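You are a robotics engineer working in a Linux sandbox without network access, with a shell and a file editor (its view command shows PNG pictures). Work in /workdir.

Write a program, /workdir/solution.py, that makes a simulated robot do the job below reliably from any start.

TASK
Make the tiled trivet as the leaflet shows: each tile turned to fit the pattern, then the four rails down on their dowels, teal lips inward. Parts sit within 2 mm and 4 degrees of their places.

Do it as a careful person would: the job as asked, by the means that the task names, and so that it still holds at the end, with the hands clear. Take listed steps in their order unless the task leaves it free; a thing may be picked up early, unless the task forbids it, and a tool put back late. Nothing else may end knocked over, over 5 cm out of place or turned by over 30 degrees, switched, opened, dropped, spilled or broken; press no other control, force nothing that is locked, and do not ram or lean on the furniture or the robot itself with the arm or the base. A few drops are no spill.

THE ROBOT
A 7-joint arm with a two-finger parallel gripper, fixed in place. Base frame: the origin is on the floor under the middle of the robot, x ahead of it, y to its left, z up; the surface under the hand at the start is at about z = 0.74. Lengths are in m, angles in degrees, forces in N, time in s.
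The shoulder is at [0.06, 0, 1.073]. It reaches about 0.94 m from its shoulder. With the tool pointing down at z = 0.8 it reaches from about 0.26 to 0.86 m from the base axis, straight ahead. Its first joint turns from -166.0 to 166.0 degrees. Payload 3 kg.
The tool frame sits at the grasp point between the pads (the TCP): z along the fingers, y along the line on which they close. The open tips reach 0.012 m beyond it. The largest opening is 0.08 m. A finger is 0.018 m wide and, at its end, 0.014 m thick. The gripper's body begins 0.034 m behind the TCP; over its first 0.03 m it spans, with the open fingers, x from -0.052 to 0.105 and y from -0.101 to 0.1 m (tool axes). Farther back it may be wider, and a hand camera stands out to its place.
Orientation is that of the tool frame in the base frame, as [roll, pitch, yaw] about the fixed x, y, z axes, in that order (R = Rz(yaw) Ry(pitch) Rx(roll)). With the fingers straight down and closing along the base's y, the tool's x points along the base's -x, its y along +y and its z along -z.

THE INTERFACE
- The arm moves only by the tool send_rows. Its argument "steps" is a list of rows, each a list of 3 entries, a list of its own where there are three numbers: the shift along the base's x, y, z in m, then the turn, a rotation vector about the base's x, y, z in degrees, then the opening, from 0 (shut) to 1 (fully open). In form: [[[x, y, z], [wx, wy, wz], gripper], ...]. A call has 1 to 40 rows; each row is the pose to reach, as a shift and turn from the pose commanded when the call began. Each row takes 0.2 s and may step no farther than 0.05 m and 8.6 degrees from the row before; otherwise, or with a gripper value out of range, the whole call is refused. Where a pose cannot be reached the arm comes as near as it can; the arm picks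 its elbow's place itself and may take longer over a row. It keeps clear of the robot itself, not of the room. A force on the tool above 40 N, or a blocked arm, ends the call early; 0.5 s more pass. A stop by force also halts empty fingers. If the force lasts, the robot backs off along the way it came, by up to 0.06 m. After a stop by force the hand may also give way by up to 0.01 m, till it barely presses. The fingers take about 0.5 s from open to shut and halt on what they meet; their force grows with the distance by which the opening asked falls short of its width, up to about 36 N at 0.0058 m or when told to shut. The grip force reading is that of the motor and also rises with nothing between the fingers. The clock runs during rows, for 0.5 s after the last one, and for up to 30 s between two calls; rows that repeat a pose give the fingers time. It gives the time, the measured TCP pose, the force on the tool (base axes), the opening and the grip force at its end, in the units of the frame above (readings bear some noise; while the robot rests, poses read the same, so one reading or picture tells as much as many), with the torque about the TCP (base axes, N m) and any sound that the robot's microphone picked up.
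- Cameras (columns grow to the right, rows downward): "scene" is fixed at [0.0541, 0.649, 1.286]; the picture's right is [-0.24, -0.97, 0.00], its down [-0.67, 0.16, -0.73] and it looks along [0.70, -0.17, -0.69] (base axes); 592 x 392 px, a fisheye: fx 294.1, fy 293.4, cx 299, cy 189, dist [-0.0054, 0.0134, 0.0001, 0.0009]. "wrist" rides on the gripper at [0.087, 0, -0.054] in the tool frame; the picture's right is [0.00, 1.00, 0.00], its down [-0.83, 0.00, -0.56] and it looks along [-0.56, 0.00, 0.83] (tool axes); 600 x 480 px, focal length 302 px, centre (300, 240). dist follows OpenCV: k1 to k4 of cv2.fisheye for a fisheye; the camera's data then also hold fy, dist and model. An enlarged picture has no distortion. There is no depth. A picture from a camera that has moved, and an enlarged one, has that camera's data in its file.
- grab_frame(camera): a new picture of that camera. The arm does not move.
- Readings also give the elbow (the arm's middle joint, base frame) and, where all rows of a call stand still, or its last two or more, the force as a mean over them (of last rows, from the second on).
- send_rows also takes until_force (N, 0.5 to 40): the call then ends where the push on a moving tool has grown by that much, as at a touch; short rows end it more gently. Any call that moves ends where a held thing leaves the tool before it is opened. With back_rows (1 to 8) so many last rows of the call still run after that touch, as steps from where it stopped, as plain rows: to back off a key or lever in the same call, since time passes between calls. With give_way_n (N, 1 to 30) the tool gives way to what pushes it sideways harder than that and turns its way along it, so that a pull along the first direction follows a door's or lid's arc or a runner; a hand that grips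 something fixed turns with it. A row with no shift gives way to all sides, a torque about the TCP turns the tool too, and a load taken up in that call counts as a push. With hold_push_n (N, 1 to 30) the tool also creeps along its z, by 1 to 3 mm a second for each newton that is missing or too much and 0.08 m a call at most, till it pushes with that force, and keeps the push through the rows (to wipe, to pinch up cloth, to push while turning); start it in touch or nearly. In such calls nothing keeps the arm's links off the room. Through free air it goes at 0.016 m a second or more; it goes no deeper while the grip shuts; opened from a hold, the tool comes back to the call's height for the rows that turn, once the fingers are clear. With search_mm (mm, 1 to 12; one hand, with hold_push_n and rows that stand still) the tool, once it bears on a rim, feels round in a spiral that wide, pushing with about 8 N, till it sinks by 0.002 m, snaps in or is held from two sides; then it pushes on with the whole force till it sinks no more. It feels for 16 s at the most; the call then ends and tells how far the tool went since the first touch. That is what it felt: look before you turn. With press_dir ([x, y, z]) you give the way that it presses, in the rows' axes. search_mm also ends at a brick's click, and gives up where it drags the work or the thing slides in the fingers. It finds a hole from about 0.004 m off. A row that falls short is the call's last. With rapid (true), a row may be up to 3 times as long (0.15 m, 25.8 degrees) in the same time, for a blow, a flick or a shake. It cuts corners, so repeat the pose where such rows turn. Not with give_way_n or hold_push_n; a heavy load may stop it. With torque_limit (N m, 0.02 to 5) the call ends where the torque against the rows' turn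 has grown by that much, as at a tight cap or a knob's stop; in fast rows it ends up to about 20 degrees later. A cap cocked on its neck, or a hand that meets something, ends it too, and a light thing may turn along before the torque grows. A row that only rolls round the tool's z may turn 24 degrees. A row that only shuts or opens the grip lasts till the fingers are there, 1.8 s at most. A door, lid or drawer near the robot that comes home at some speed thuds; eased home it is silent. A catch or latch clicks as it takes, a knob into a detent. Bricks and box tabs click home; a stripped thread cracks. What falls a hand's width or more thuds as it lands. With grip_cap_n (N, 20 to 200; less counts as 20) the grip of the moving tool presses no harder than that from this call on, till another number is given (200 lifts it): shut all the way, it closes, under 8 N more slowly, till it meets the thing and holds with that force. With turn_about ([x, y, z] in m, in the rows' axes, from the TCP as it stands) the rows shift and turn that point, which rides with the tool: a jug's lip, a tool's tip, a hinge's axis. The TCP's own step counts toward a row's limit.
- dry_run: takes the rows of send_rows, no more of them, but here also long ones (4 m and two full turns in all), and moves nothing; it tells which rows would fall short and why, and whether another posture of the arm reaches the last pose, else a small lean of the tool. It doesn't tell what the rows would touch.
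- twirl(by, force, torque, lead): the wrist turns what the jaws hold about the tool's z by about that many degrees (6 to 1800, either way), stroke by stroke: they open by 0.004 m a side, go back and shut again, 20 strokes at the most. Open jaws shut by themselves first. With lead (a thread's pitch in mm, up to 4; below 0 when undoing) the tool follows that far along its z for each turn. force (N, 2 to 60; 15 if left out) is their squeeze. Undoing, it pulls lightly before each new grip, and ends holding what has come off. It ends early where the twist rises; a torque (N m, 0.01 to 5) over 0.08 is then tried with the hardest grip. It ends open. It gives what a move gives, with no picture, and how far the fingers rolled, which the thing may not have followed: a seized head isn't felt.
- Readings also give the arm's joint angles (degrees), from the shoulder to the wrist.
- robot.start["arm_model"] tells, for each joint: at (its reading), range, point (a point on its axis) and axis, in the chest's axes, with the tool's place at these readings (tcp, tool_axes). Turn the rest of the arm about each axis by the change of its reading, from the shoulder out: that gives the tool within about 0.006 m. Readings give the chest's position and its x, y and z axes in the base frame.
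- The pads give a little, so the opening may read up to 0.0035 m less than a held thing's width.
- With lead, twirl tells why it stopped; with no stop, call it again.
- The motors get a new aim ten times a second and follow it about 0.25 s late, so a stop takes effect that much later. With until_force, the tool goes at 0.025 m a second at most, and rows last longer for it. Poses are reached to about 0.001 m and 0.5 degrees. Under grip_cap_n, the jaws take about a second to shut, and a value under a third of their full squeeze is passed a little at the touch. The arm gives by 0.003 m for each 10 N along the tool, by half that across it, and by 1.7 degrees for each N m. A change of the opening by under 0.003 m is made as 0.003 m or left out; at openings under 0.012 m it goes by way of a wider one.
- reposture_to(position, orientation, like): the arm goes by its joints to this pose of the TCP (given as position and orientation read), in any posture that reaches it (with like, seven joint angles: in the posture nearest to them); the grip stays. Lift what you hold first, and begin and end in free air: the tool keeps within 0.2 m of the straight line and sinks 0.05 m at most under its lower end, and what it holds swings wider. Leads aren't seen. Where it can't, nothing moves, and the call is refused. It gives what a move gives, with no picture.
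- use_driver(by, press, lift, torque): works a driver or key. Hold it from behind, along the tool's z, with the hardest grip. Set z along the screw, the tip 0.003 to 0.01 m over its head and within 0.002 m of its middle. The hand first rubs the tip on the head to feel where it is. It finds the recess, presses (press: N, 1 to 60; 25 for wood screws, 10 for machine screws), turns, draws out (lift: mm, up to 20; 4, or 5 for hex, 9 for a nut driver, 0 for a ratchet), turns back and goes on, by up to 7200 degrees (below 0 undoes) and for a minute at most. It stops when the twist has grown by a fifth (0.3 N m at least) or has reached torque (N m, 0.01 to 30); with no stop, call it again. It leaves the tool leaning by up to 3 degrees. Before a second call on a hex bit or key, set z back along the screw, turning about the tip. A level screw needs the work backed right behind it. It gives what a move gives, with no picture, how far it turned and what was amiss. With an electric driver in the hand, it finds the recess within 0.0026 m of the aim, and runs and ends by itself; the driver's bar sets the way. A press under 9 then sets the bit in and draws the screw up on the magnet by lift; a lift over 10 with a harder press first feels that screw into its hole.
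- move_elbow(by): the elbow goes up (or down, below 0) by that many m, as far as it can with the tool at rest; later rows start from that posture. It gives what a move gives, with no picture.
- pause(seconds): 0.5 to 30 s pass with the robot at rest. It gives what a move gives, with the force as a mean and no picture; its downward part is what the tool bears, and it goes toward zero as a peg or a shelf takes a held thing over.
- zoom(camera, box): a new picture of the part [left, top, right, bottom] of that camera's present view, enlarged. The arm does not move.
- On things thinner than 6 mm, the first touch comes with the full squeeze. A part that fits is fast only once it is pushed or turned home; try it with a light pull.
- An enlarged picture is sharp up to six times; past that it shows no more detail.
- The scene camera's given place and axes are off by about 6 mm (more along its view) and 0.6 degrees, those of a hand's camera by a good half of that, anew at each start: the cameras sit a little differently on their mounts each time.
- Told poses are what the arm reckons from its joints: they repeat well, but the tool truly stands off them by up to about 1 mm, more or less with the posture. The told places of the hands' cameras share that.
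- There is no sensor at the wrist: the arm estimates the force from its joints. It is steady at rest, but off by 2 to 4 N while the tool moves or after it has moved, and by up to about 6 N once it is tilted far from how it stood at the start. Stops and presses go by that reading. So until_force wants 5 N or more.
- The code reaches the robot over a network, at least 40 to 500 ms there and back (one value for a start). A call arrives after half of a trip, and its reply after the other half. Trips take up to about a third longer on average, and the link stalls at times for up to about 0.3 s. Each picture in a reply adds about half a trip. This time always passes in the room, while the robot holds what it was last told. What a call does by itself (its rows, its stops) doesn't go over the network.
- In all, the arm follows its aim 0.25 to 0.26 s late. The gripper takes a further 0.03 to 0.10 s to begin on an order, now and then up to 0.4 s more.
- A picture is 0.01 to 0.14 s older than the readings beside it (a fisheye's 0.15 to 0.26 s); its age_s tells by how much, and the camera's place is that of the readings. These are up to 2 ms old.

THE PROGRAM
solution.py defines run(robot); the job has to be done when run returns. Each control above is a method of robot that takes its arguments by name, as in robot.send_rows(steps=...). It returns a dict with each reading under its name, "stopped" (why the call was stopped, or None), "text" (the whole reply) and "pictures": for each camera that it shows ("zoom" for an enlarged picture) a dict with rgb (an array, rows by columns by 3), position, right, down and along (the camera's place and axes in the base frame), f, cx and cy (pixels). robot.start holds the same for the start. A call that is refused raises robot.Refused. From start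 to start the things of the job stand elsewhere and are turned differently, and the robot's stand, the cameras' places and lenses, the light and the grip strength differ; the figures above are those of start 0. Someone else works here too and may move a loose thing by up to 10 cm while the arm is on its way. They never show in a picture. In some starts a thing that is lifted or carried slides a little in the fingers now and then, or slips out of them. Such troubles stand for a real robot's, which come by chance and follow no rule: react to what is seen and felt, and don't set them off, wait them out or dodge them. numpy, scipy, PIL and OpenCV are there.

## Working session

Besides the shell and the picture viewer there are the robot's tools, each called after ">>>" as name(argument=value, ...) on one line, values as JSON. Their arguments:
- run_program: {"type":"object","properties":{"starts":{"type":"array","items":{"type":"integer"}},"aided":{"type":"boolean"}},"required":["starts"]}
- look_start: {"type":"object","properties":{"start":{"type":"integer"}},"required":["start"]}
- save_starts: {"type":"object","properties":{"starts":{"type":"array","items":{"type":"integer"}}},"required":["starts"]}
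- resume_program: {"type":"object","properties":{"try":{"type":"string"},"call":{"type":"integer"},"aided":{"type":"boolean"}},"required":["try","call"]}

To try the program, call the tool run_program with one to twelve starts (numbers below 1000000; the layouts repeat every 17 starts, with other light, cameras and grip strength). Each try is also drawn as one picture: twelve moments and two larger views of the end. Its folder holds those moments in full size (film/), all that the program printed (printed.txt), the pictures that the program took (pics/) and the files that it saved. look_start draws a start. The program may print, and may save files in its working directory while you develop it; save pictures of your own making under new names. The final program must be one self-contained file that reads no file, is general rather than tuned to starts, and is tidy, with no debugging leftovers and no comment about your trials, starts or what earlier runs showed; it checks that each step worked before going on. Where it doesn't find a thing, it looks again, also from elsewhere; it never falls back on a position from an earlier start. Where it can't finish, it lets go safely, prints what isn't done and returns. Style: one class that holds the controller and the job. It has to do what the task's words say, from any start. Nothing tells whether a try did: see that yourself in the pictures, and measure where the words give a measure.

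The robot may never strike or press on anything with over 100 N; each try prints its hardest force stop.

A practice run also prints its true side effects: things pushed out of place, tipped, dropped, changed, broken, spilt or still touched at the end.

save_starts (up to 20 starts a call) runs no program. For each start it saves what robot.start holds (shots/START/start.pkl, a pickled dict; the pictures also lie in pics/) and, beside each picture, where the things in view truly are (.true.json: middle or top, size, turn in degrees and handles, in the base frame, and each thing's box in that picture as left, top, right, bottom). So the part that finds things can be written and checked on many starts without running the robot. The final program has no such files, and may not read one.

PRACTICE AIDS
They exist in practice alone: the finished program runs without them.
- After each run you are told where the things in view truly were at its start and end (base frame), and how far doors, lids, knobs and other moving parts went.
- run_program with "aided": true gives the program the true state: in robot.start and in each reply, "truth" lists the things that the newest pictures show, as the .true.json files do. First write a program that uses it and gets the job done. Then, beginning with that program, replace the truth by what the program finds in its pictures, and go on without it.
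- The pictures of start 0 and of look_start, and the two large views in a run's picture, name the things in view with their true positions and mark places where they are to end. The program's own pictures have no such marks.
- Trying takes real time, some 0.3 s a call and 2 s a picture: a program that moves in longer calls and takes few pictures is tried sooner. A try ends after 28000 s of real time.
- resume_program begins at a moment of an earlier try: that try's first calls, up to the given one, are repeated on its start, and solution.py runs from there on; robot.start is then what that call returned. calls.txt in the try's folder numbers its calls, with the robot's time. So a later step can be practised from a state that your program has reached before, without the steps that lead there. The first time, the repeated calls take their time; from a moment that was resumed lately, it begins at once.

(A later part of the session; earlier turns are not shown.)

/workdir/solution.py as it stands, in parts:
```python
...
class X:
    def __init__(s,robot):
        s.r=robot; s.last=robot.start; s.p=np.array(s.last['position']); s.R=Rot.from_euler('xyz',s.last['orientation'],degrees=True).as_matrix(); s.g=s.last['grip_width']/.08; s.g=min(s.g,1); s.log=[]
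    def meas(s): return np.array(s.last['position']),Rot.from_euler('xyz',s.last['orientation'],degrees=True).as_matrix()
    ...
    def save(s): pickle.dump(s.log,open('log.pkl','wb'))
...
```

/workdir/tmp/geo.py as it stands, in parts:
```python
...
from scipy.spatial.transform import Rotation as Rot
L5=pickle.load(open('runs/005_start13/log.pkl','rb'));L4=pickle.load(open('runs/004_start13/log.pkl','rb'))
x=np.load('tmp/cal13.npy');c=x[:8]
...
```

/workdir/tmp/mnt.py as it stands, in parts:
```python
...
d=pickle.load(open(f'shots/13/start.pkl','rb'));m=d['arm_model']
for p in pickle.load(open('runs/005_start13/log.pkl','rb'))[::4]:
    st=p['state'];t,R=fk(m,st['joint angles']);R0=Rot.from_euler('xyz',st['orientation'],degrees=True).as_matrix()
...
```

View /workdir/tmp/a.png

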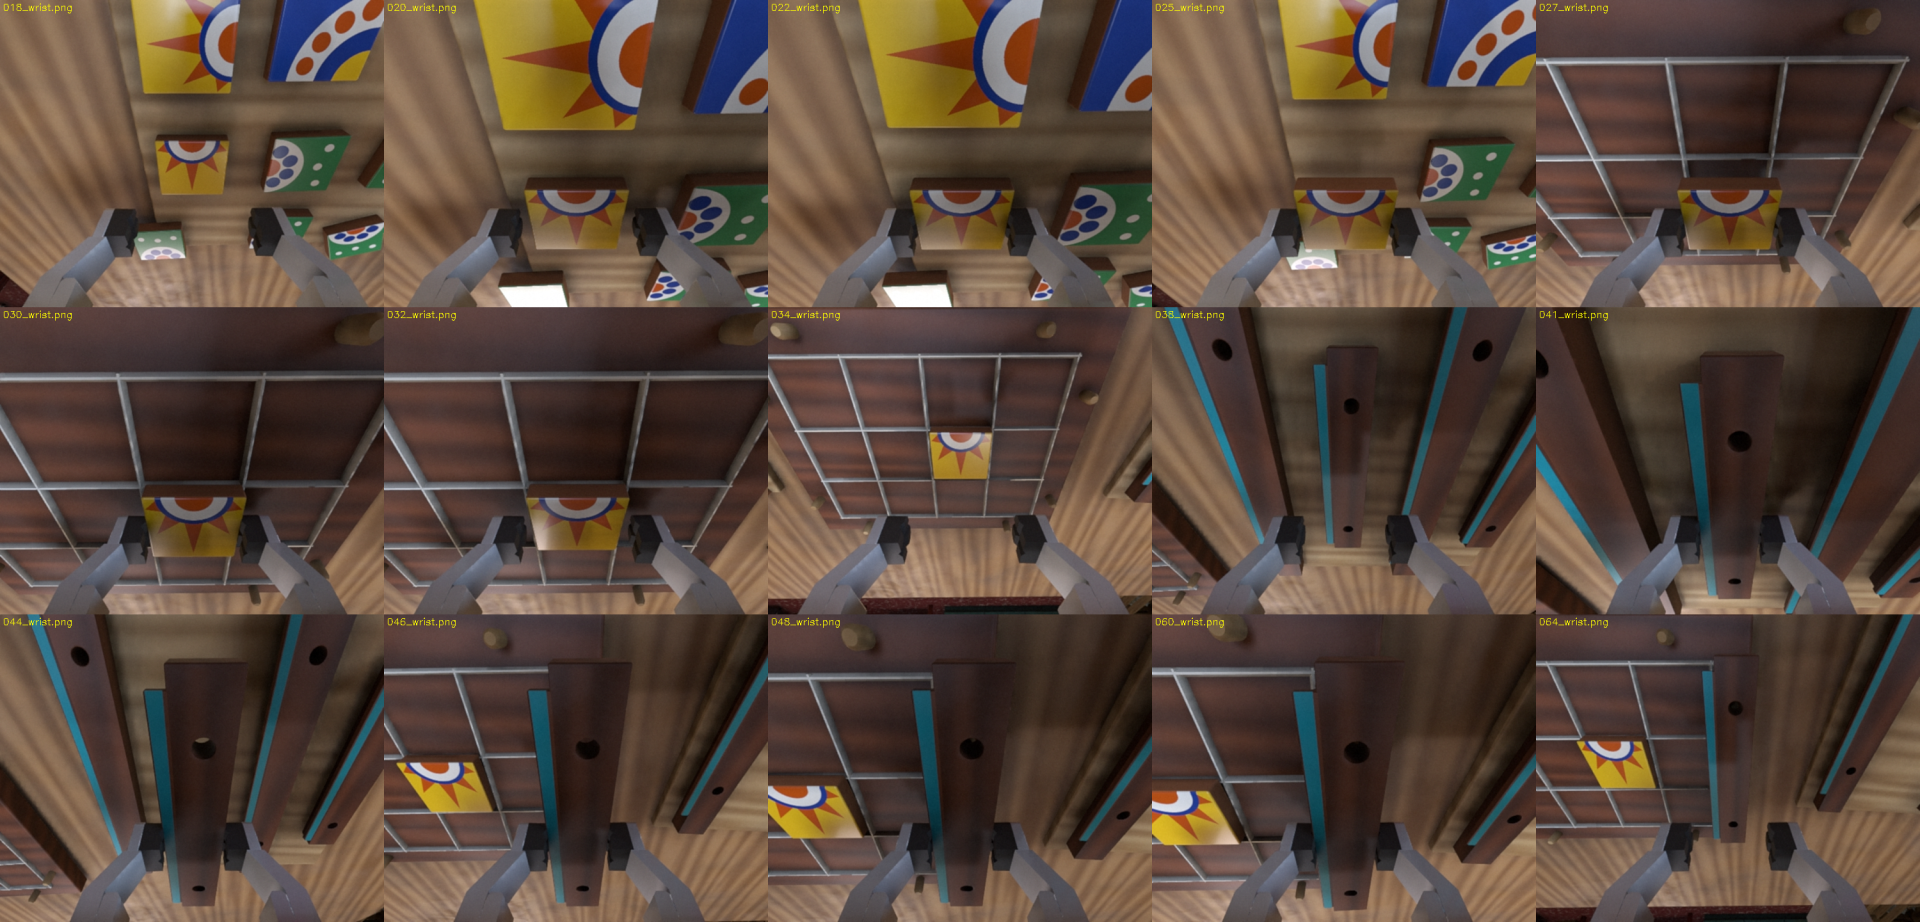

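```bash
mkdir -p /workdir/dev; cd /workdir
cat > dev/01_head.py <<'E'
"""Makes the tiled trivet: twelve tiles into their pockets, then four rails onto their dowels.

Everything is found with the hand camera, by fitting drawn models of the parts to its pictures.
Poses are 4x4 matrices in the base frame; a part's frame sits in the middle of its top face.
"""
from functools import lru_cache
from types import SimpleNamespace

import cv2
import numpy as np
from scipy.ndimage import map_coordinates
from scipy.optimize import least_squares
from scipy.spatial.transform import Rotation

MM = 0.001
UP = np.array([0.0, 0.0, 1.0])

# The kit.
PITCH = 52 * MM
TILE_HALF, TILE_THICK = 24 * MM, 10 * MM
BOARD_HALF, BOARD_THICK = np.array([130, 104]) * MM, 20 * MM
RIB_HEIGHT, RIB_TOP_HALF, RIB_FOOT_HALF = 4.5 * MM, 0.6 * MM, 1.5 * MM
DOWEL_HEIGHT, DOWEL_RADIUS = 12 * MM, 4 * MM
RAIL_THICK, RAIL_BACK, RAIL_LIP = 14.5 * MM, -12 * MM, 18.8 * MM
RAILS = {  # half lengths of body and lip, place of the holes, place on the board
    "short": SimpleNamespace(half=79.2 * MM, lip=72.2 * MM, hole=52 * MM, seat=117.75 * MM),
    "long": SimpleNamespace(half=129.6 * MM, lip=105.75 * MM, hole=78 * MM, seat=91.75 * MM),
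}
TILES = ("yellow", "green", "blue")
SHEET_WIDTH, SHEET_LENGTH, SHEET_LEAN = 0.43, 0.30, 22.0
WHITE, BLUE, GREEN = (225, 225, 225), (35, 60, 165), (45, 130, 75)
YELLOW, ORANGE, TEAL = (225, 185, 35), (195, 70, 30), (50, 150, 175)
WALNUT, OAK, BLACK = (105, 65, 60), (160, 125, 90), (25, 15, 12)

# The hand.
TIP = 12 * MM
FINGER_HALF, FINGER_THICK = 9 * MM, 14 * MM
FULL_OPENING = 0.08
TABLE_GUESS = 0.74


def pose(position=(0, 0, 0), yaw=0.0):
    T = np.eye(4)
    T[:3, :3] = Rotation.from_euler("z", yaw, degrees=True).as_matrix()
    T[:3, 3] = position
    return T


def twist(step):
    """A small pose from a shift and a rotation vector in radians."""
    T = pose(step[:3])
    T[:3, :3] = Rotation.from_rotvec(step[3:6]).as_matrix()
    return T


def shifted(T, by):
    return pose(by) @ T


def carry(T, points):
    return np.asarray(points) @ T[:3, :3].T + T[:3, 3]


def wrap(angle):
    return (angle + 180.0) % 360.0 - 180.0


def yaw_of(T):
    return np.degrees(np.arctan2(T[1, 0] - T[0, 1], T[0, 0] + T[1, 1]))


def slope_of(T):
    return np.degrees(np.arccos(min(1.0, abs(T[2, 2]))))


def turn_between(A, B):
    return Rotation.from_matrix(B[:3, :3] @ A[:3, :3].T).as_rotvec(degrees=True)


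def gap(A, B):
    return float(np.linalg.norm(A[:2, 3] - B[:2, 3]))


def polar(radius, angle):
    return radius * np.array([np.cos(np.radians(angle)), np.sin(np.radians(angle))])


def corners(low, high):
    return np.array([[x, y, z] for x in (low[0], high[0]) for y in (low[1], high[1]) for z in (low[2], high[2])])


def part_box(kind):
    """The least and greatest corner of a part in its own frame."""
    if kind in TILES:
        return np.array([-TILE_HALF, -TILE_HALF, -TILE_THICK]), np.array([TILE_HALF, TILE_HALF, 0.0])
    half = RAILS[kind].half
    return np.array([-half, RAIL_BACK, -RAIL_THICK]), np.array([half, RAIL_LIP, 0.0])


E
cat > dev/02_models.py <<'E'
# ---------------------------------------------------------------- what the things look like

def disc(centre, radius):
    count = max(12, int(2 * np.pi * radius / 0.5))
    return np.asarray(centre, float) + np.array([polar(radius, a) for a in np.arange(count) * 360.0 / count])


def oblong(x0, x1, y0, y1):
    return np.array([[x0, y0], [x1, y0], [x1, y1], [x0, y1]], float)


@lru_cache(None)
def drawing(kind):
    """The top face as (outline in mm, colour) pairs, back to front. A tile's motif lies at +x."""
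    if kind == "yellow":
        hub = np.array([24.0, 0.0])
        rays = [(hub + np.array([polar(17.8, a - 14.5), polar(length, a), polar(17.8, a + 14.5)]), ORANGE)
                for a, length in ((108, 24.0), (144, 32.2), (180, 43.2), (216, 32.2), (252, 24.0))]
        rings = [(disc(hub, r), colour) for r, colour in ((17.8, BLUE), (14.9, WHITE), (8.64, ORANGE))]
        return [(oblong(-30, 30, -30, 30), YELLOW)] + rays + rings
    if kind == "green":
        hub = np.array([24.0, 0.0])
        return ([(oblong(-30, 30, -30, 30), GREEN), (disc(hub, 23.04), WHITE), (disc(hub, 7.68), ORANGE)]
                + [(disc(hub + polar(14.4, a), 5.04), BLUE) for a in (112.5, 157.5, 202.5, 247.5)]
                + [(disc(at, 3.0), WHITE) for at in ((-9.6, 0), (-12.5, 15.36), (-12.5, -15.36))])
    if kind == "blue":
        hub = np.array([24.0, 24.0])
        rings = [(disc(hub, r), colour) for r, colour in ((38.4, WHITE), (24.0, BLUE), (14.4, YELLOW))]
        return ([(oblong(-30, 30, -30, 30), BLUE), (disc((-15.36, -15.36), 3.84), WHITE)] + rings
                + [(disc(hub + polar(31.7, a), 4.32), ORANGE) for a in (194.0, 214.7, 235.3, 256.0)])
    if kind == "board":
        x, y = BOARD_HALF / MM
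        return ([(oblong(-200, 200, -200, 200), OAK), (oblong(-x, x, -y, y), WALNUT)]
                + [(oblong(52 * i - 1.5, 52 * i + 1.5, -78, 78), WHITE) for i in range(-2, 3)]
                + [(oblong(-104, 104, 52 * j - 79.5, 52 * j - 76.5), WHITE) for j in range(4)])
    half, lip, hole = RAILS[kind].half / MM, RAILS[kind].lip / MM, RAILS[kind].hole / MM
    return [(oblong(-200, 200, -200, 200), OAK), (oblong(-half, half, -12, 12), WALNUT),
            (oblong(-lip, lip, 12, 12.6), WALNUT), (oblong(-lip, lip, 12.5, 18.5), TEAL),
            (disc((-hole, 0), 4.35), BLACK), (disc((hole, 0), 4.35), BLACK)]


def paint(kind, half, step, yaw=0.0):
    """The drawing, turned by yaw, as a picture of 2 * half + 1 pixels a side; columns run along x, rows along y."""
    fine, size = 5, 2 * half + 1
    picture = np.zeros((size * fine, size * fine, 3), np.uint8)
    turn = pose(yaw=yaw)[:2, :2]
    for outline, colour in drawing(kind):
        pixels = outline @ turn.T * (MM / step * fine) + (size * fine - 1) / 2
        cv2.fillPoly(picture, [np.round(pixels * 16).astype(np.int32)], colour, shift=4)
    return cv2.resize(picture, (size, size), interpolation=cv2.INTER_AREA).astype(np.float32)


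def along_outline(outline, spacing):
    """Evenly spread points of a closed outline that runs anticlockwise, with their outward normals."""
    sides = np.roll(outline, -1, axis=0) - outline
    lengths = np.linalg.norm(sides, axis=1)
    ends = np.cumsum(lengths)
    marks = np.arange(spacing / 2, ends[-1], spacing)
    side = np.searchsorted(ends, marks)
    heading = sides[side] / lengths[side, None]
    points = outline[side] + heading * (marks - ends[side] + lengths[side])[:, None]
    return points, heading[:, ::-1] * [1, -1]


def edge_set(points, normals, step, faces=None, height=0.0):
    """Edge samples from mm. The colour changes by step along the normal; a zero step stands for any change.

    A sample counts only for a camera on the side that its face points to.
    """
    count = len(points)
    step = np.broadcast_to(np.asarray(step, float), (count, 3))
    return np.hstack([points * MM, np.full((count, 1), height), normals, np.zeros((count, 1)),
                      step / np.maximum(np.linalg.norm(step, axis=1, keepdims=True), 1e-9),
                      np.broadcast_to(UP if faces is None else faces, (count, 3))])


def colour_at(kind, points):
    colours = np.zeros((len(points), 3))
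    for outline, colour in drawing(kind):
        contour = outline.astype(np.float32)
        colours[[cv2.pointPolygonTest(contour, (float(x), float(y)), False) > 0 for x, y in points]] = colour
    return colours


def printed_edges(kind, shapes, spacing):
    """The edges between flat colours on a part's top face."""
    sets = []
    for outline, _ in shapes:
        points, normals = along_outline(outline, spacing)
        step = colour_at(kind, points + 0.3 * normals) - colour_at(kind, points - 0.3 * normals)
        keep = np.linalg.norm(step, axis=1) > 1
        if kind in TILES:
            keep &= np.abs(points).max(axis=1) < 22
        sets.append(edge_set(points[keep], normals[keep], step[keep]))
    return np.vstack(sets)


def rim_edges(outline, spacing, step, height=0.0):
    """The top edges of a block, where they stand out against what lies behind."""
    points, normals = along_outline(outline, spacing)
    return edge_set(points, normals, step, np.hstack([-normals, np.zeros((len(points), 1))]), height)


@lru_cache(None)
def edges(kind):
    if kind in TILES:
        return printed_edges(kind, drawing(kind)[1:], 1.2)
    if kind == "glare":
        points, normals = along_outline(oblong(-23.3, 23.3, -23.3, 23.3), 1.2)
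        return edge_set(points, normals, np.subtract(BLACK, WHITE))
    if kind in RAILS:
        half, lip = RAILS[kind].half / MM, RAILS[kind].lip / MM
        points, normals = along_outline(oblong(-lip, lip, 12.5, 18.5), 0.5)
        keep = np.where(np.abs(normals[:, 0]) > 0.5, np.abs(points[:, 1] - 15.5) < 2,
                        (np.arange(len(points)) % 8 == 0) & (np.abs(points[:, 0]) < lip - 2))
        body = rim_edges(oblong(-half, half, -12, 12), 3.0, 0.0)
        return np.vstack([edge_set(points[keep], normals[keep], np.subtract(WALNUT, TEAL)),
                          printed_edges(kind, drawing(kind)[-2:], 0.8), body[body[:, 4] < 0.5]])
    sets = []
    for axis, lines, cells in ((0, 5, 3), (1, 4, 4)):
        across = np.repeat((np.arange(lines) - (lines - 1) / 2) * 52, cells * 5)
        along = np.tile(((np.arange(cells) - (cells - 1) / 2)[:, None] * 52 + [-16, -8, 0, 8, 16]).ravel(), lines)
        middle = np.column_stack([across, along] if axis == 0 else [along, across])
        for side in (-1, 1):
            normals = np.zeros_like(middle)
            normals[:, axis] = side
            flank = np.append(normals[0] * RIB_HEIGHT, RIB_FOOT_HALF - RIB_TOP_HALF)
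            step = np.subtract(WALNUT, WHITE)
            sets.append(edge_set(middle + normals * RIB_FOOT_HALF / MM, normals, step, flank))
            sets.append(edge_set(middle + normals * RIB_TOP_HALF / MM, normals, step, -flank, RIB_HEIGHT))
    return np.vstack(sets)


E
cat > dev/03_vision.py <<'E'
# ---------------------------------------------------------------- seeing

def told_camera(picture):
    T = pose(picture["position"])
    T[:3, :3] = Rotation.from_matrix(np.column_stack([picture[k] for k in ("right", "down", "along")])).as_matrix()
    return T


def make_view(picture, mount_error):
    rgb = cv2.GaussianBlur(picture["rgb"].astype(np.float32), (0, 0), 0.7)
    told = told_camera(picture)
    return SimpleNamespace(rgb=rgb, told=told, camera=told @ twist(mount_error), f=picture["f"],
                           centre=np.array([picture["cx"], picture["cy"]]) - 0.5,
                           hidden=np.zeros(rgb.shape[:2], np.uint8))


def project(view, points):
    local = (np.asarray(points) - view.camera[:3, 3]) @ view.camera[:3, :3]
    return local[..., :2] / np.maximum(local[..., 2:], 1e-3) * view.f + view.centre


def onto_level(view, pixels, height):
    """Where the lines of sight through these pixels meet a level plane."""
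    pixels = np.atleast_2d(pixels)
    rays = np.column_stack([(pixels - view.centre) / view.f, np.ones(len(pixels))]) @ view.camera[:3, :3].T
    eye = view.camera[:3, 3]
    return eye + rays * ((height - eye[2]) / np.minimum(rays[:, 2:], -1e-3))


def hide(view, points):
    """Marks the part of the picture that a convex body covers."""
    hull = cv2.convexHull(np.clip(project(view, points), -5000, 5000).astype(np.int32))
    cv2.fillConvexPoly(view.hidden, hull, 1)


def in_sight(view, points, border=3):
    pixels = project(view, points)
    rows, columns = view.hidden.shape
    inside = (pixels >= border).all(-1) & (pixels[..., 0] < columns - border) & (pixels[..., 1] < rows - border)
    index = np.where(inside[..., None], pixels, 0).astype(int)
    return inside & (view.hidden[index[..., 1], index[..., 0]] == 0)


def from_above(view, height, step, around=None, reach=0.6):
    """The picture laid out on a level plane; columns run along x and rows along y."""
    middle = onto_level(view, np.array(view.hidden.shape[::-1]) / 2, height)[0] if around is None else around
    marks = np.arange(-reach, reach, step)
    x, y = np.meshgrid(middle[0] + marks, middle[1] + marks)
    points = np.dstack([x, y, np.full_like(x, height)])
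    seen = in_sight(view, points)
    if not seen.any():
        return None
    rows, columns = np.flatnonzero(seen.any(1)), np.flatnonzero(seen.any(0))
    part = np.s_[rows[0]:rows[-1] + 1, columns[0]:columns[-1] + 1]
    pixels = project(view, points[part]).astype(np.float32)
    spread = 0.4 * view.f * step / max(view.camera[2, 3] - height, 0.05)
    rgb = cv2.GaussianBlur(view.rgb, (0, 0), spread) if spread > 0.6 else view.rgb
    rgb = cv2.remap(rgb, pixels[..., 0], pixels[..., 1], cv2.INTER_LINEAR, borderMode=cv2.BORDER_REPLICATE)
    return SimpleNamespace(rgb=rgb, seen=seen[part], points=points[part], step=step)


def best_matches(plan, kind, radius, yaws, least):
    """Poses at which the drawing correlates with the plan, best first."""
    half = int(radius / plan.step)
    mask = (np.hypot(*np.mgrid[-half:half + 1, -half:half + 1]) <= half + 0.3).astype(np.float32)

    def spread(picture, kernel):
        return cv2.filter2D(picture, -1, kernel, borderType=cv2.BORDER_REPLICATE)

    rgb = plan.rgb - 128
    power = (spread(rgb * rgb, mask) - spread(rgb, mask) ** 2 / mask.sum()).sum(2)
    norm = np.sqrt(np.maximum(power, 0) + 30 * mask.sum())
    channels = cv2.split(rgb)
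    scores = []
    for yaw in yaws:
        template = cv2.GaussianBlur(paint(kind, half, plan.step, yaw), (0, 0), 0.8)
        template = (template - template[mask > 0].mean(0)) * mask[..., None]
        template /= np.linalg.norm(template)
        scores.append(sum(spread(c, t) for c, t in zip(channels, cv2.split(template))) / norm)
    scores = np.array(scores)
    best = scores.max(0) * plan.seen
    peaks = np.argwhere((best > least) & (best >= cv2.dilate(best, mask)))
    found = [(best[r, c], pose(plan.points[r, c], yaws[scores[:, r, c].argmax()])) for r, c in peaks]
    return sorted(found, key=lambda match: -match[0])


def find_edges(view, model, T, window):
    """Looks for each edge sample within window (m) of where the pose puts it."""
    points = carry(T, model[:, 0:3])
    eye = view.camera[:3, 3] - points
    usable = in_sight(view, points) & ((model[:, 9:12] @ T[:3, :3].T * eye).sum(1) > 0)
    model, points, eye = model[usable], points[usable], eye[usable]
    normals = model[:, 3:6] @ T[:3, :3].T
    pixels = project(view, points)
    heading = project(view, points + np.cross(T[:3, 2], normals) * 1e-4) - pixels
    across = heading[:, ::-1] * [1, -1] / np.maximum(np.linalg.norm(heading, axis=1, keepdims=True), 1e-12)
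    across *= np.sign(((project(view, points + normals * 1e-4) - pixels) * across).sum(1))[:, None]
    found = SimpleNamespace(model=model, across=across, pixels=pixels, good=np.zeros(len(model), bool),
                            scale=np.linalg.norm(eye, axis=1) / view.f)
    if not len(model):
        return found
    width = max(window / np.median(found.scale), 1.5)
    offsets = np.arange(-np.ceil(width) - 1, np.ceil(width) + 1.25, 0.5)
    spots = pixels[:, None] + across[:, None] * offsets[:, None]
    profile = np.dstack([map_coordinates(view.rgb[..., c], [spots[..., 1], spots[..., 0]], order=1, mode="nearest")
                         for c in range(3)])
    change = profile[:, 2:] - profile[:, :-2]
    step = model[:, None, 6:9]
    size = np.linalg.norm(change, axis=2)
    strength = np.where(step.any(2), (change * step).sum(2), size)
    left, mid, right = strength[:, :-2], strength[:, 1:-1], strength[:, 2:]
    peak = (mid >= left) & (mid > right) & (mid > 2.5) & (mid > 0.6 * size[:, 1:-1])
    best = (peak * mid * np.exp(-(offsets[2:-2] / width) ** 2)).argmax(1)
    pick = np.arange(len(model)), best
    fine = 0.25 * (right[pick] - left[pick]) / np.maximum(2 * mid[pick] - left[pick] - right[pick], 1e-6)
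    found.good = peak[pick]
    found.pixels = pixels + across * np.where(found.good, offsets[2:-2][best] + fine, 0)[:, None]
    return found


def misses(view, found, T, bloom):
    """How many pixels the found edges lie off the model; bloom is how far bright areas spill over."""
    off = ((project(view, carry(T, found.model[:, :3])) - found.pixels) * found.across).sum(1)
    return off - bloom * np.sign(found.model[:, 6:9].sum(1))


def fit(view, model, start, shift=(0.02, 0.02, 0.02), turn=(20, 20, 20), windows=(4, 2.5, 1.5, 1, 0.7)):
    """Fits an edge model to a picture; shift and turn tell how far it may be off along its own axes."""
    leeway = np.concatenate([shift, np.radians(turn), [0.5]])
    x = np.zeros(7)
    for window in windows:
        found = find_edges(view, model, start @ twist(x), window * MM)
        if found.good.sum() < 15:
            return SimpleNamespace(T=start, score=0.0, share=len(found.good) / len(model), doubt=np.inf)
        tolerance = max(0.3 * window * MM / np.median(found.scale), 0.5)
        for _ in range(3):
            off = misses(view, found, start @ twist(x), x[6])
            slopes = np.column_stack([(misses(view, found, start @ twist(x + d), x[6] + d[6]) - off) / 1e-6
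                                      for d in np.eye(7) * 1e-6])
            weight = found.good / (1 + (off / tolerance) ** 2) ** 2 / (2 * tolerance) ** 2
            stiffness = slopes.T @ (slopes * weight[:, None]) + np.diag(leeway ** -2)
            x = x - np.linalg.solve(stiffness, slopes.T @ (weight * off) + x / leeway ** 2)
    T = start @ twist(x)
    close = found.good & (np.abs(misses(view, found, T, x[6])) < np.maximum(0.7, 0.3 * MM / found.scale))
    return SimpleNamespace(T=T, score=float(close.mean()), share=len(close) / len(model),
                           doubt=float(np.sqrt(np.diag(np.linalg.inv(stiffness))[:2].max())))


def fit_part(view, kind, start, slack=1.0):
    """Fits a tile or rail that lies about at start."""
    if kind in TILES:
        rough = fit(view, edges(kind), start, (0.02, 0.02, 0.003), (4, 4, 20), (5 * slack, 3.5, 2.5))
        return fit(view, edges(kind), rough.T, windows=(3, 2, 1.5, 1, 0.7))
    rough = fit(view, edges(kind), start, (0.02, 0.02, 0.003), (1, 1, 10), (6 * slack, 4, 2.5))
    return fit(view, edges(kind), rough.T, turn=(4, 10, 10), windows=(3, 2, 1.5, 1, 0.7))


def find_tiles(view, height, around=None, reach=0.45):
    plan = from_above(view, height, 2.5 * MM, around, reach)
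    if plan is None:
        return []
    tiles = []
    for kind in TILES:
        for _, start in best_matches(plan, kind, 22 * MM, np.arange(0, 360, 10), 0.5)[:16]:
            seen = fit_part(view, kind, start)
            if seen.score > 0.6 and seen.share > 0.5 and abs(seen.T[2, 3] - height) < 0.04:
                tiles.append(SimpleNamespace(kind=kind, **vars(seen)))
    return distinct(tiles)


def find_rails(view, height, around=None, reach=0.45):
    plan = from_above(view, height, MM, around, reach)
    if plan is None:
        return []
    red, green, blue = cv2.split(plan.rgb)
    teal = ((np.minimum(green, blue) - red) > 0.2 * green + 4) & plan.seen
    count, labels, stats, _ = cv2.connectedComponentsWithStats(teal.astype(np.uint8))
    rails = []
    for label in np.flatnonzero(stats[1:count, cv2.CC_STAT_AREA] > 200) + 1:
        strip = plan.points[labels == label]
        middle = strip.mean(0)
        axes = np.linalg.svd(strip - middle, full_matrices=False)[2]
        length, width = (strip - middle) @ axes[0], (strip - middle) @ axes[1]
        if np.ptp(length) < 0.07 or width.std() > 4 * MM:
            continue
        fits = []
        for kind, rail in RAILS.items():
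            spare = rail.lip - np.ptp(length) / 2
            if spare < -0.012:
                continue
            for slide in (0.0,) if spare < 0.004 else (0.0, -spare, spare):
                centre = middle + axes[0] * ((length.max() + length.min()) / 2 + slide)
                for flip in (0, 180):
                    start = pose(centre, np.degrees(np.arctan2(axes[0, 1], axes[0, 0])) + flip)
                    seen = fit_part(view, kind, start @ pose((0, -15.5 * MM, 0)))
                    if seen.score > 0.6 and seen.share > 0.4 and abs(seen.T[2, 3] - height) < 0.04:
                        fits.append(SimpleNamespace(kind=kind, **vars(seen)))
        rails += sorted(fits, key=lambda seen: -seen.score)[:1]
    return distinct(rails)


def distinct(parts):
    """The best of the sightings of each part."""
    kept = []
    for part in sorted(parts, key=lambda seen: seen.doubt / seen.score ** 3):
        if all(gap(part.T, other.T) > 0.018 for other in kept if (other.kind in TILES) == (part.kind in TILES)):
            kept.append(part)
    return kept


def find_board(view, height):
    plan = from_above(view, height, 4 * MM)
    best = None
    for _, start in best_matches(plan, "board", 0.14, np.arange(0, 180, 4), 0.3)[:3] if plan else []:
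        rough = fit(view, edges("board"), start, (0.02, 0.02, 0.005), (0.5, 0.5, 10), (12, 8, 5, 3))
        seen = fit(view, edges("board"), rough.T, turn=(0.5, 0.5, 10), windows=(3, 2, 1.5))
        if seen.score > 0.6 and seen.share > 0.3 and (best is None or seen.score > best.score):
            best = seen
    return best


def calibrate(views, board):
    """The camera's error on its mount and the board's pose, from several pictures of the board."""
    def board_at(x):
        return pose(board[:3, 3] + x[6:9], yaw_of(board) + np.degrees(x[9]))

    def set_cameras(x):
        for view in views:
            view.camera = view.told @ twist(x[:6])

    def residuals(x):
        set_cameras(x)
        offs = [misses(view, found, board_at(x), x[10])[found.good] for view, found in zip(views, sightings)]
        return np.concatenate(offs + [x[:3] / 0.004, x[3:6] / 0.01])

    x = np.zeros(11)
    set_cameras(x)
    sightings = []
    for view in views:
        own = fit(view, edges("board"), board, (0.02, 0.02, 0.01), (1, 1, 5), (12, 8, 5, 3, 2, 1.2, 0.8))
        sightings.append(find_edges(view, edges("board"), own.T, 0.8 * MM))
    x = least_squares(residuals, x, x_scale=[1e-3] * 10 + [1], loss="soft_l1", f_scale=0.5).x
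    return x[:6], board_at(x), float(np.median(np.abs(residuals(x))))


E
cat > dev/lib.py <<'E'
import glob,pickle,json,time,sys
exec(''.join(open(f).read() for f in sorted(glob.glob('/workdir/dev/0[1-4]_*.py'))))
def loadpic(f):
    p=json.load(open(f[:-4]+'.json')); p['rgb']=cv2.imread(f)[:,:,::-1].copy(); return p
def desc(T): 
    e=Rotation.from_matrix(T[:3,:3]).as_euler('xyz',degrees=True)
    return '(%.1f %.1f %.1f) rp %.1f %.1f yaw %.2f'%(*(T[:3,3]*1e3),*e)
def draw(view,items,sc=1):
    im=cv2.resize(view.rgb[:,:,::-1].clip(0,255).astype(np.uint8),None,fx=sc,fy=sc,interpolation=cv2.INTER_CUBIC)
    for k,T in items:
        f=find_edges(view,edges(k),T,.7*MM)
        for u,g in zip(project(view,carry(T,f.model[:,:3])),f.good): cv2.circle(im,tuple(np.round(((u+.5)*sc-.5)).astype(int)),0 if sc<2 else 1,(0,255,0) if g else (0,0,255),-1)
    return im
E
cat > tmp/t1.py <<'E'
exec(open('/workdir/dev/lib.py').read())
L5=pickle.load(open('runs/005_start13/log.pkl','rb'));L4=pickle.load(open('runs/004_start13/log.pkl','rb'));L7=pickle.load(open('runs/007_start13/log.pkl','rb'))
z=np.zeros(6);t=time.time()
b=find_board(make_view(L4[0],z),.76);print(desc(b.T),b.score,b.share,time.time()-t)
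def fing(v,p):
    st=p['state'];T=pose(st['position']);T[:3,:3]=Rotation.from_euler('xyz',st['orientation'],degrees=True).as_matrix();w=st['grip_width']/2
    for s in(1,-1):
        hide(v,carry(T,np.vstack([corners((-.011,s*(w-.002),-.008),(.011,s*(w+.017),.014)),corners((-.013,s*w,-.04),(.013,s*(w+.03),-.03))])))
    return v
for name,S in [('B',[p for p in L5 if p['tag'][0]=='B' and p['f']<400]),('b',[p for p in L4 if p['tag'][0]=='b']),('all',[p for p in L4+L5 if p['tag'][0] in 'bB'])]:
    V=[fing(make_view(p,z),p) for p in S];t=time.time()
    me,B,r=calibrate(V,pose(b.T[:3,3],yaw_of(b.T)));print(name,(me[:3]*1e3).round(2),np.degrees(me[3:]).round(3),desc(B),r,time.time()-t)
for p,v in zip(S,V):
    s=fit(v,edges('board'),B,turn=(.05,.05,5),windows=(2,1,.7)); print(p['tag'],desc(np.linalg.inv(B)@s.T),'%.2f %.2f'%(s.score,s.share))
np.save('tmp/me13.npy',me);np.save('tmp/B13.npy',B)
for p in L7:
    v=fing(make_view(p,me),p);st=p['state'];print(p['tag'],st['position'],st['orientation'])
    if p['tag'][0]=='r':
        T0=pose(np.array(st['position'])+[0,.0035,-.0055],180) if p['tag'] not in('rpre','rafter') else pose([.64,.3695,.7635],175) if p['tag']=='rpre' else pose([.701,.198,.787],180)
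        if p['tag'] in('rshut','rlift'): T0=T0@pose(yaw=-5)
        s=fit_part(v,'short',T0)
    else:
        T0=pose(np.array(st['position'])+[0,0,-.0075],180) if p['tag'] not in('pre','after','open') else pose([.649,-.283,.759],178) if p['tag']=='pre' else pose([.701,.106,.771],180)
        s=fit_part(v,'yellow',T0)
    print('    ',desc(s.T),'%.2f %.2f %.2f'%(s.score,s.share,s.doubt*1e3))
    if p['tag'] in('hover','after','rhover','rlow'):
        s=fit(v,edges('board'),B,turn=(.05,.05,5),windows=(2,1,.7)); print('     board',desc(s.T),'%.2f %.2f'%(s.score,s.share))
E
python3 tmp/t1.py
```

```text
Traceback (most recent call last):
  File "/workdir/tmp/t1.py", line 4, in <module>
    b=find_board(make_view(L4[0],z),.76);print(desc(b.T),b.score,b.share,time.time()-t)
  File "<string>", line 446, in find_board
  File "<string>", line 314, in best_matches
cv2.error: OpenCV(4.12.0) /io/opencv/modules/imgproc/src/morph.simd.hpp:649: error: (-215:Assertion failed) _kernel.type() == CV_8U in function 'MorphFilter'
```

```bash
cd /workdir; sed -i 's/cv2.dilate(best, mask))/cv2.dilate(best, mask.astype(np.uint8)))/' dev/03_vision.py; python3 tmp/t1.py
```

```text
(674.1 105.4 758.7) rp -0.2 -0.5 yaw 0.04 0.8064516129032258 0.5 1.134800672531128
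B [-1.55  0.88 -0.12] [-0.018  0.317  0.496] (674.0 106.6 761.1) rp 0.0 0.0 yaw -0.15 0.3885104143830379 0.685305118560791
b [-0.31  0.54  0.32] [-0.022  0.028  0.3  ] (674.0 106.6 759.8) rp 0.0 0.0 yaw -0.03 0.4310706549178043 0.6241626739501953
all [-0.59  1.46 -0.12] [0.146 0.12  0.423] (673.9 106.5 760.3) rp 0.0 0.0 yaw -0.10 0.43805414514904173 1.9404869079589844
b1 (0.6 -0.0 -0.6) rp 0.0 0.0 yaw -0.02 0.67 0.47
b2 (-0.2 0.0 0.3) rp 0.0 0.0 yaw -0.02 0.48 0.46
b3 (0.0 -0.2 -0.8) rp 0.0 0.0 yaw -0.03 0.55 0.50
b4 (-0.0 0.1 -0.7) rp -0.0 0.0 yaw -0.10 0.54 0.50
b5 (-0.0 0.5 -0.9) rp 0.0 0.0 yaw -0.03 0.53 0.50
b6 (-0.1 -0.0 -0.2) rp -0.0 -0.0 yaw 0.03 0.67 0.47
B0_34 (-0.4 0.1 1.1) rp -0.0 0.0 yaw 0.08 0.69 0.49
Bz1 (-1.6 -0.5 -4.1) rp 0.0 0.0 yaw 0.31 0.40 0.07
Bz2 (-0.8 -0.0 -1.5) rp -0.0 0.0 yaw -0.07 0.44 0.14
B0_0 (0.2 0.1 -0.4) rp -0.0 0.0 yaw -0.12 0.52 0.50
Bz1 (1.5 -1.0 -5.2) rp -0.0 -0.0 yaw 0.09 0.47 0.06
Bz2 (0.1 -0.1 -0.4) rp 0.0 -0.0 yaw -0.04 0.44 0.15
B-80_15 (0.3 -0.0 0.7) rp 0.0 0.0 yaw -0.02 0.69 0.50
B90_15 (0.1 0.4 0.2) rp -0.0 -0.0 yaw -0.11 0.69 0.49
B180_34 (0.3 -0.3 1.0) rp -0.0 -0.0 yaw -0.02 0.71 0.48
Bz1 (-0.2 -0.3 -0.3) rp 0.0 -0.0 yaw -0.01 0.92 0.10
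Bz2 (-0.6 0.0 0.8) rp -0.0 -0.0 yaw 0.06 0.83 0.05
B180_0 (0.1 0.2 0.1) rp -0.0 -0.0 yaw -0.07 0.72 0.50
Bz1 (-0.2 0.3 -0.3) rp 0.0 -0.0 yaw -0.02 0.75 0.10
Bz2 (-0.0 0.4 -0.3) rp -0.0 0.0 yaw -0.06 0.84 0.04
pre [0.6491, -0.2823, 0.8094] [-179.9, -0.4, 178.2]
     (648.8 -282.2 759.6) rp -0.3 0.4 yaw 177.84 0.95 1.00 0.36
down [0.6486, -0.2821, 0.766] [-179.9, -0.4, 178.2]
     (648.9 -282.3 758.9) rp -0.1 0.1 yaw 177.76 0.96 1.00 0.35
shut [0.6494, -0.282, 0.7657] [-179.9, -0.4, 178.2]
     (650.0 -281.9 758.8) rp -0.3 0.2 yaw 177.84 0.96 0.96 0.39
lift [0.6488, -0.2825, 0.7996] [-179.9, -0.4, 178.2]
     (649.1 -282.2 793.1) rp -0.2 0.2 yaw 177.81 0.97 0.96 0.39
hover [0.6999, 0.1072, 0.7996] [-180.0, -0.2, -179.9]
     (700.6 107.2 792.7) rp -0.4 0.2 yaw 179.73 0.97 0.96 0.38
     board (673.7 106.3 759.7) rp -0.0 -0.0 yaw 0.13 0.25 0.31
low [0.6995, 0.1068, 0.7811] [-180.0, -0.2, -179.9]
     (700.2 106.8 774.8) rp -0.3 0.4 yaw 179.70 0.96 0.95 0.39
open [0.6995, 0.1068, 0.7812] [-180.0, -0.2, -179.9]
     (701.3 106.7 771.9) rp -0.0 -4.5 yaw 179.37 0.97 1.00 0.39
after [0.7, 0.1062, 0.8494] [-180.0, -0.2, -179.9]
     (700.9 106.9 772.1) rp -0.3 -4.4 yaw 179.46 0.96 1.00 0.46
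     board (673.6 106.5 759.5) rp 0.0 0.0 yaw 0.14 0.31 0.39
rpre [0.6397, 0.3671, 0.8095] [-179.9, -0.2, 175.3]
     (640.4 370.3 762.4) rp 1.1 0.1 yaw 174.81 0.73 0.96 0.14
rshut [0.6402, 0.3664, 0.7687] [-179.9, -0.2, 175.0]
     (640.4 370.5 762.6) rp 1.0 0.1 yaw 174.87 0.71 0.84 0.11
rlift [0.6396, 0.3669, 0.8196] [-179.9, -0.2, 175.0]
     (639.9 370.8 813.3) rp 1.2 0.2 yaw 174.81 0.66 0.84 0.12
rhover [0.6995, 0.1954, 0.8196] [179.9, -0.3, 179.6]
     (699.8 199.1 813.7) rp 0.9 0.1 yaw 179.43 0.72 0.83 0.11
     board (674.3 106.1 758.8) rp -0.0 -0.0 yaw -0.02 0.22 0.28
rlow [0.6995, 0.1955, 0.7955] [179.9, -0.3, -179.9]
     (699.6 199.2 789.5) rp 1.0 0.0 yaw 179.96 0.69 0.83 0.11
     board (672.5 107.9 762.4) rp -0.0 -0.0 yaw 0.12 0.17 0.21
rdown [0.7024, 0.1962, 0.7893] [179.5, 0.3, -179.8]
     (701.6 199.9 786.4) rp 2.4 0.1 yaw 179.89 0.70 0.83 0.11
rafter [0.7002, 0.1947, 0.847] [179.9, -0.3, -179.9]
     (701.5 199.4 786.7) rp 1.3 -0.0 yaw 179.94 0.77 0.96 0.16
```

```bash
cd /workdir; python3 - <<'E'
import cv2,numpy as np
f=lambda n,b,k:cv2.resize((cv2.imread(f'runs/007_start13/pics/{n}_wrist.png')[b[1]:b[3],b[0]:b[2]]*1.4).clip(0,255).astype(np.uint8),None,fx=k,fy=k,interpolation=cv2.INTER_CUBIC)
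cv2.imwrite('tmp/a.png',np.hstack([f('030',(200,250,400,400),3),f('032',(200,250,400,400),3),f('034',(225,170,375,283),4)[:450]]))
E
```

```text
(no output)
```

View /workdir/tmp/a.png

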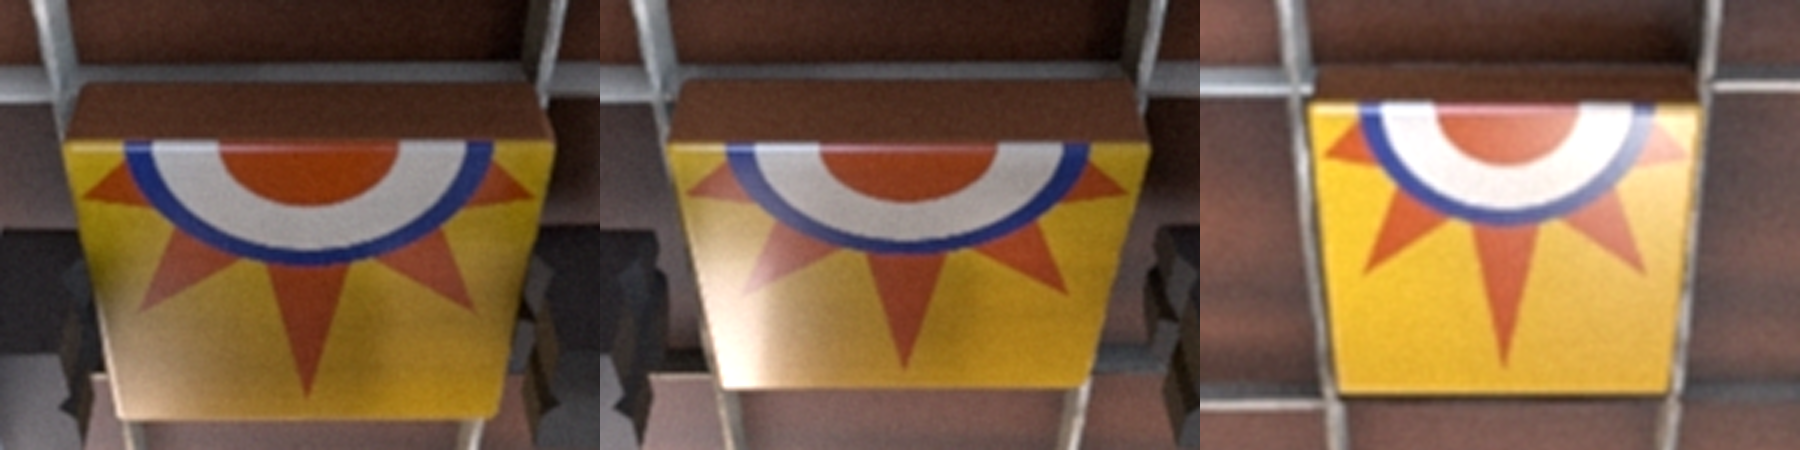

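```bash
cd /workdir; python3 - <<'E'
import re
s=open('dev/03_vision.py').read()
a=s.index('def find_board');b=s.index('def calibrate')
s=s[:a]+'''def find_board(view, height):
    plan = from_above(view, height, 5 * MM)
    best = None
    for _, start in best_matches(plan, "board", 0.14, np.arange(0, 180, 3), 0.3)[:3] if plan else []:
        lattice = fit(view, edges("board"), start, (0.02, 0.02, 0.005), (0.5, 0.5, 10), (12, 8, 5, 3)).T
        guesses = [pose((i * PITCH, j * PITCH, 0)) for i in (-1, 0, 1) for j in (-1, 0, 1)]
        guesses += [pose((i * PITCH, j * PITCH, 0), 90) for i in (-0.5, 0.5) for j in (-0.5, 0.5)]
        for guess in guesses:
            seen = fit(view, edges("board"), lattice @ guess, turn=(0.5, 0.5, 10), windows=(3, 2, 1.5))
            if seen.score > 0.6 and seen.share > 0.4 and (best is None or seen.score > best.score):
                best = seen
    return best


'''+s[b:]
open('dev/03_vision.py','w').write(s)
E
cat >> tmp/t1.py <<'E'
ims=[]
for p in L7:
  if p['tag'] in('low','after','rdown'):
    v=fing(make_view(p,me),p);st=p['state'];k=3
    kind='short' if p['tag'][0]=='r' else 'yellow'
    T0={'low':pose([.7,.1068,.7748],180),'after':pose([.701,.106,.771],180),'rdown':pose([.7016,.1999,.7864],180)}[p['tag']]
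    s=fit_part(v,kind,T0);im=draw(v,[(kind,s.T),('board',B)],k)
    for u in project(v,carry(s.T,corners(*part_box(kind)))): cv2.circle(im,tuple(np.round((u+.5)*k-.5).astype(int)),3,(255,0,255),-1)
    ims.append(im[{'low':600,'after':350,'rdown':0}[p['tag']]:][:700,600:1200])
cv2.imwrite('tmp/a.png',(np.hstack(ims)*1.3).clip(0,255).astype(np.uint8))
E
python3 tmp/t1.py | grep -v Bz
```

```text
(699.8 79.3 759.4) rp -0.3 0.2 yaw 90.09 0.9903225806451613 0.5 1.3087449073791504
B [-1.4   0.83 -0.21] [-0.031  0.289  0.332] (699.9 80.6 761.1) rp 0.0 0.0 yaw 89.97 0.38520406865154166 0.5866460800170898
b [-0.45  0.86  0.16] [0.048 0.073 0.274] (699.9 80.7 759.8) rp 0.0 0.0 yaw 89.98 0.40470868516544894 0.5984184741973877
all [-0.68  1.51 -0.3 ] [0.143 0.135 0.343] (699.8 80.5 760.4) rp 0.0 0.0 yaw 89.94 0.42346776974075495 1.7771389484405518
b1 (-0.1 -0.2 0.1) rp 0.0 -0.0 yaw -0.02 0.83 0.47
b2 (-0.0 -0.1 -0.7) rp 0.0 -0.0 yaw 0.06 0.62 0.43
b3 (-0.2 -0.1 -0.8) rp 0.0 -0.0 yaw 0.04 0.73 0.46
b4 (-0.1 0.1 -0.5) rp 0.0 0.0 yaw -0.05 0.72 0.50
b5 (0.6 -0.2 -1.0) rp 0.0 -0.0 yaw 0.01 0.69 0.45
b6 (0.0 0.1 -0.2) rp -0.0 0.0 yaw 0.05 0.79 0.48
B0_34 (0.1 0.2 1.1) rp 0.0 0.0 yaw 0.12 0.88 0.49
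B0_0 (-0.0 -0.3 -0.5) rp 0.0 0.0 yaw -0.04 0.71 0.50
B-80_15 (-0.1 -0.2 0.2) rp 0.0 -0.0 yaw 0.02 0.79 0.50
B90_15 (0.1 -0.1 0.8) rp 0.0 0.0 yaw -0.09 0.86 0.50
B180_34 (-0.2 -0.2 0.7) rp -0.0 -0.0 yaw -0.04 0.91 0.50
B180_0 (0.3 -0.1 -0.1) rp -0.0 -0.0 yaw -0.05 0.85 0.50
pre [0.6491, -0.2823, 0.8094] [-179.9, -0.4, 178.2]
     (648.8 -282.2 759.8) rp -0.3 0.4 yaw 177.92 0.95 1.00 0.36
down [0.6486, -0.2821, 0.766] [-179.9, -0.4, 178.2]
     (648.8 -282.3 759.0) rp -0.0 0.1 yaw 177.84 0.96 1.00 0.35
shut [0.6494, -0.282, 0.7657] [-179.9, -0.4, 178.2]
     (649.9 -281.9 759.0) rp -0.2 0.2 yaw 177.92 0.96 0.96 0.39
lift [0.6488, -0.2825, 0.7996] [-179.9, -0.4, 178.2]
     (649.0 -282.2 793.2) rp -0.2 0.2 yaw 177.89 0.97 0.96 0.39
hover [0.6999, 0.1072, 0.7996] [-180.0, -0.2, -179.9]
     (700.6 107.2 792.9) rp -0.3 0.2 yaw 179.80 0.97 0.96 0.38
     board (699.4 80.3 759.9) rp -0.0 0.0 yaw 90.10 0.27 0.36
low [0.6995, 0.1068, 0.7811] [-180.0, -0.2, -179.9]
     (700.2 106.8 775.0) rp -0.3 0.4 yaw 179.78 0.96 0.95 0.39
open [0.6995, 0.1068, 0.7812] [-180.0, -0.2, -179.9]
     (701.2 106.7 772.1) rp -0.0 -4.5 yaw 179.44 0.97 1.00 0.39
after [0.7, 0.1062, 0.8494] [-180.0, -0.2, -179.9]
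     (700.9 106.8 772.3) rp -0.3 -4.4 yaw 179.53 0.96 1.00 0.46
     board (699.8 80.4 759.5) rp 0.0 -0.0 yaw 90.21 0.34 0.47
rpre [0.6397, 0.3671, 0.8095] [-179.9, -0.2, 175.3]
     (640.3 370.3 762.6) rp 1.1 0.1 yaw 174.88 0.73 0.96 0.14
rshut [0.6402, 0.3664, 0.7687] [-179.9, -0.2, 175.0]
     (640.3 370.5 762.8) rp 1.0 0.1 yaw 174.94 0.71 0.84 0.11
rlift [0.6396, 0.3669, 0.8196] [-179.9, -0.2, 175.0]
     (639.9 370.8 813.4) rp 1.2 0.2 yaw 174.88 0.66 0.84 0.12
rhover [0.6995, 0.1954, 0.8196] [179.9, -0.3, 179.6]
     (699.8 199.1 813.9) rp 1.0 0.1 yaw 179.50 0.72 0.84 0.11
     board (699.8 80.4 759.7) rp 0.0 0.0 yaw 90.08 0.21 0.27
rlow [0.6995, 0.1955, 0.7955] [179.9, -0.3, -179.9]
     (699.5 199.1 789.7) rp 1.0 0.0 yaw -179.97 0.69 0.83 0.11
     board (699.3 80.8 761.0) rp 0.0 -0.0 yaw 90.16 0.12 0.21
rdown [0.7024, 0.1962, 0.7893] [179.5, 0.3, -179.8]
     (701.5 199.9 786.6) rp 2.5 0.1 yaw 179.97 0.70 0.83 0.11
rafter [0.7002, 0.1947, 0.847] [179.9, -0.3, -179.9]
     (701.5 199.3 786.9) rp 1.3 -0.0 yaw -179.98 0.77 0.96 0.16
```

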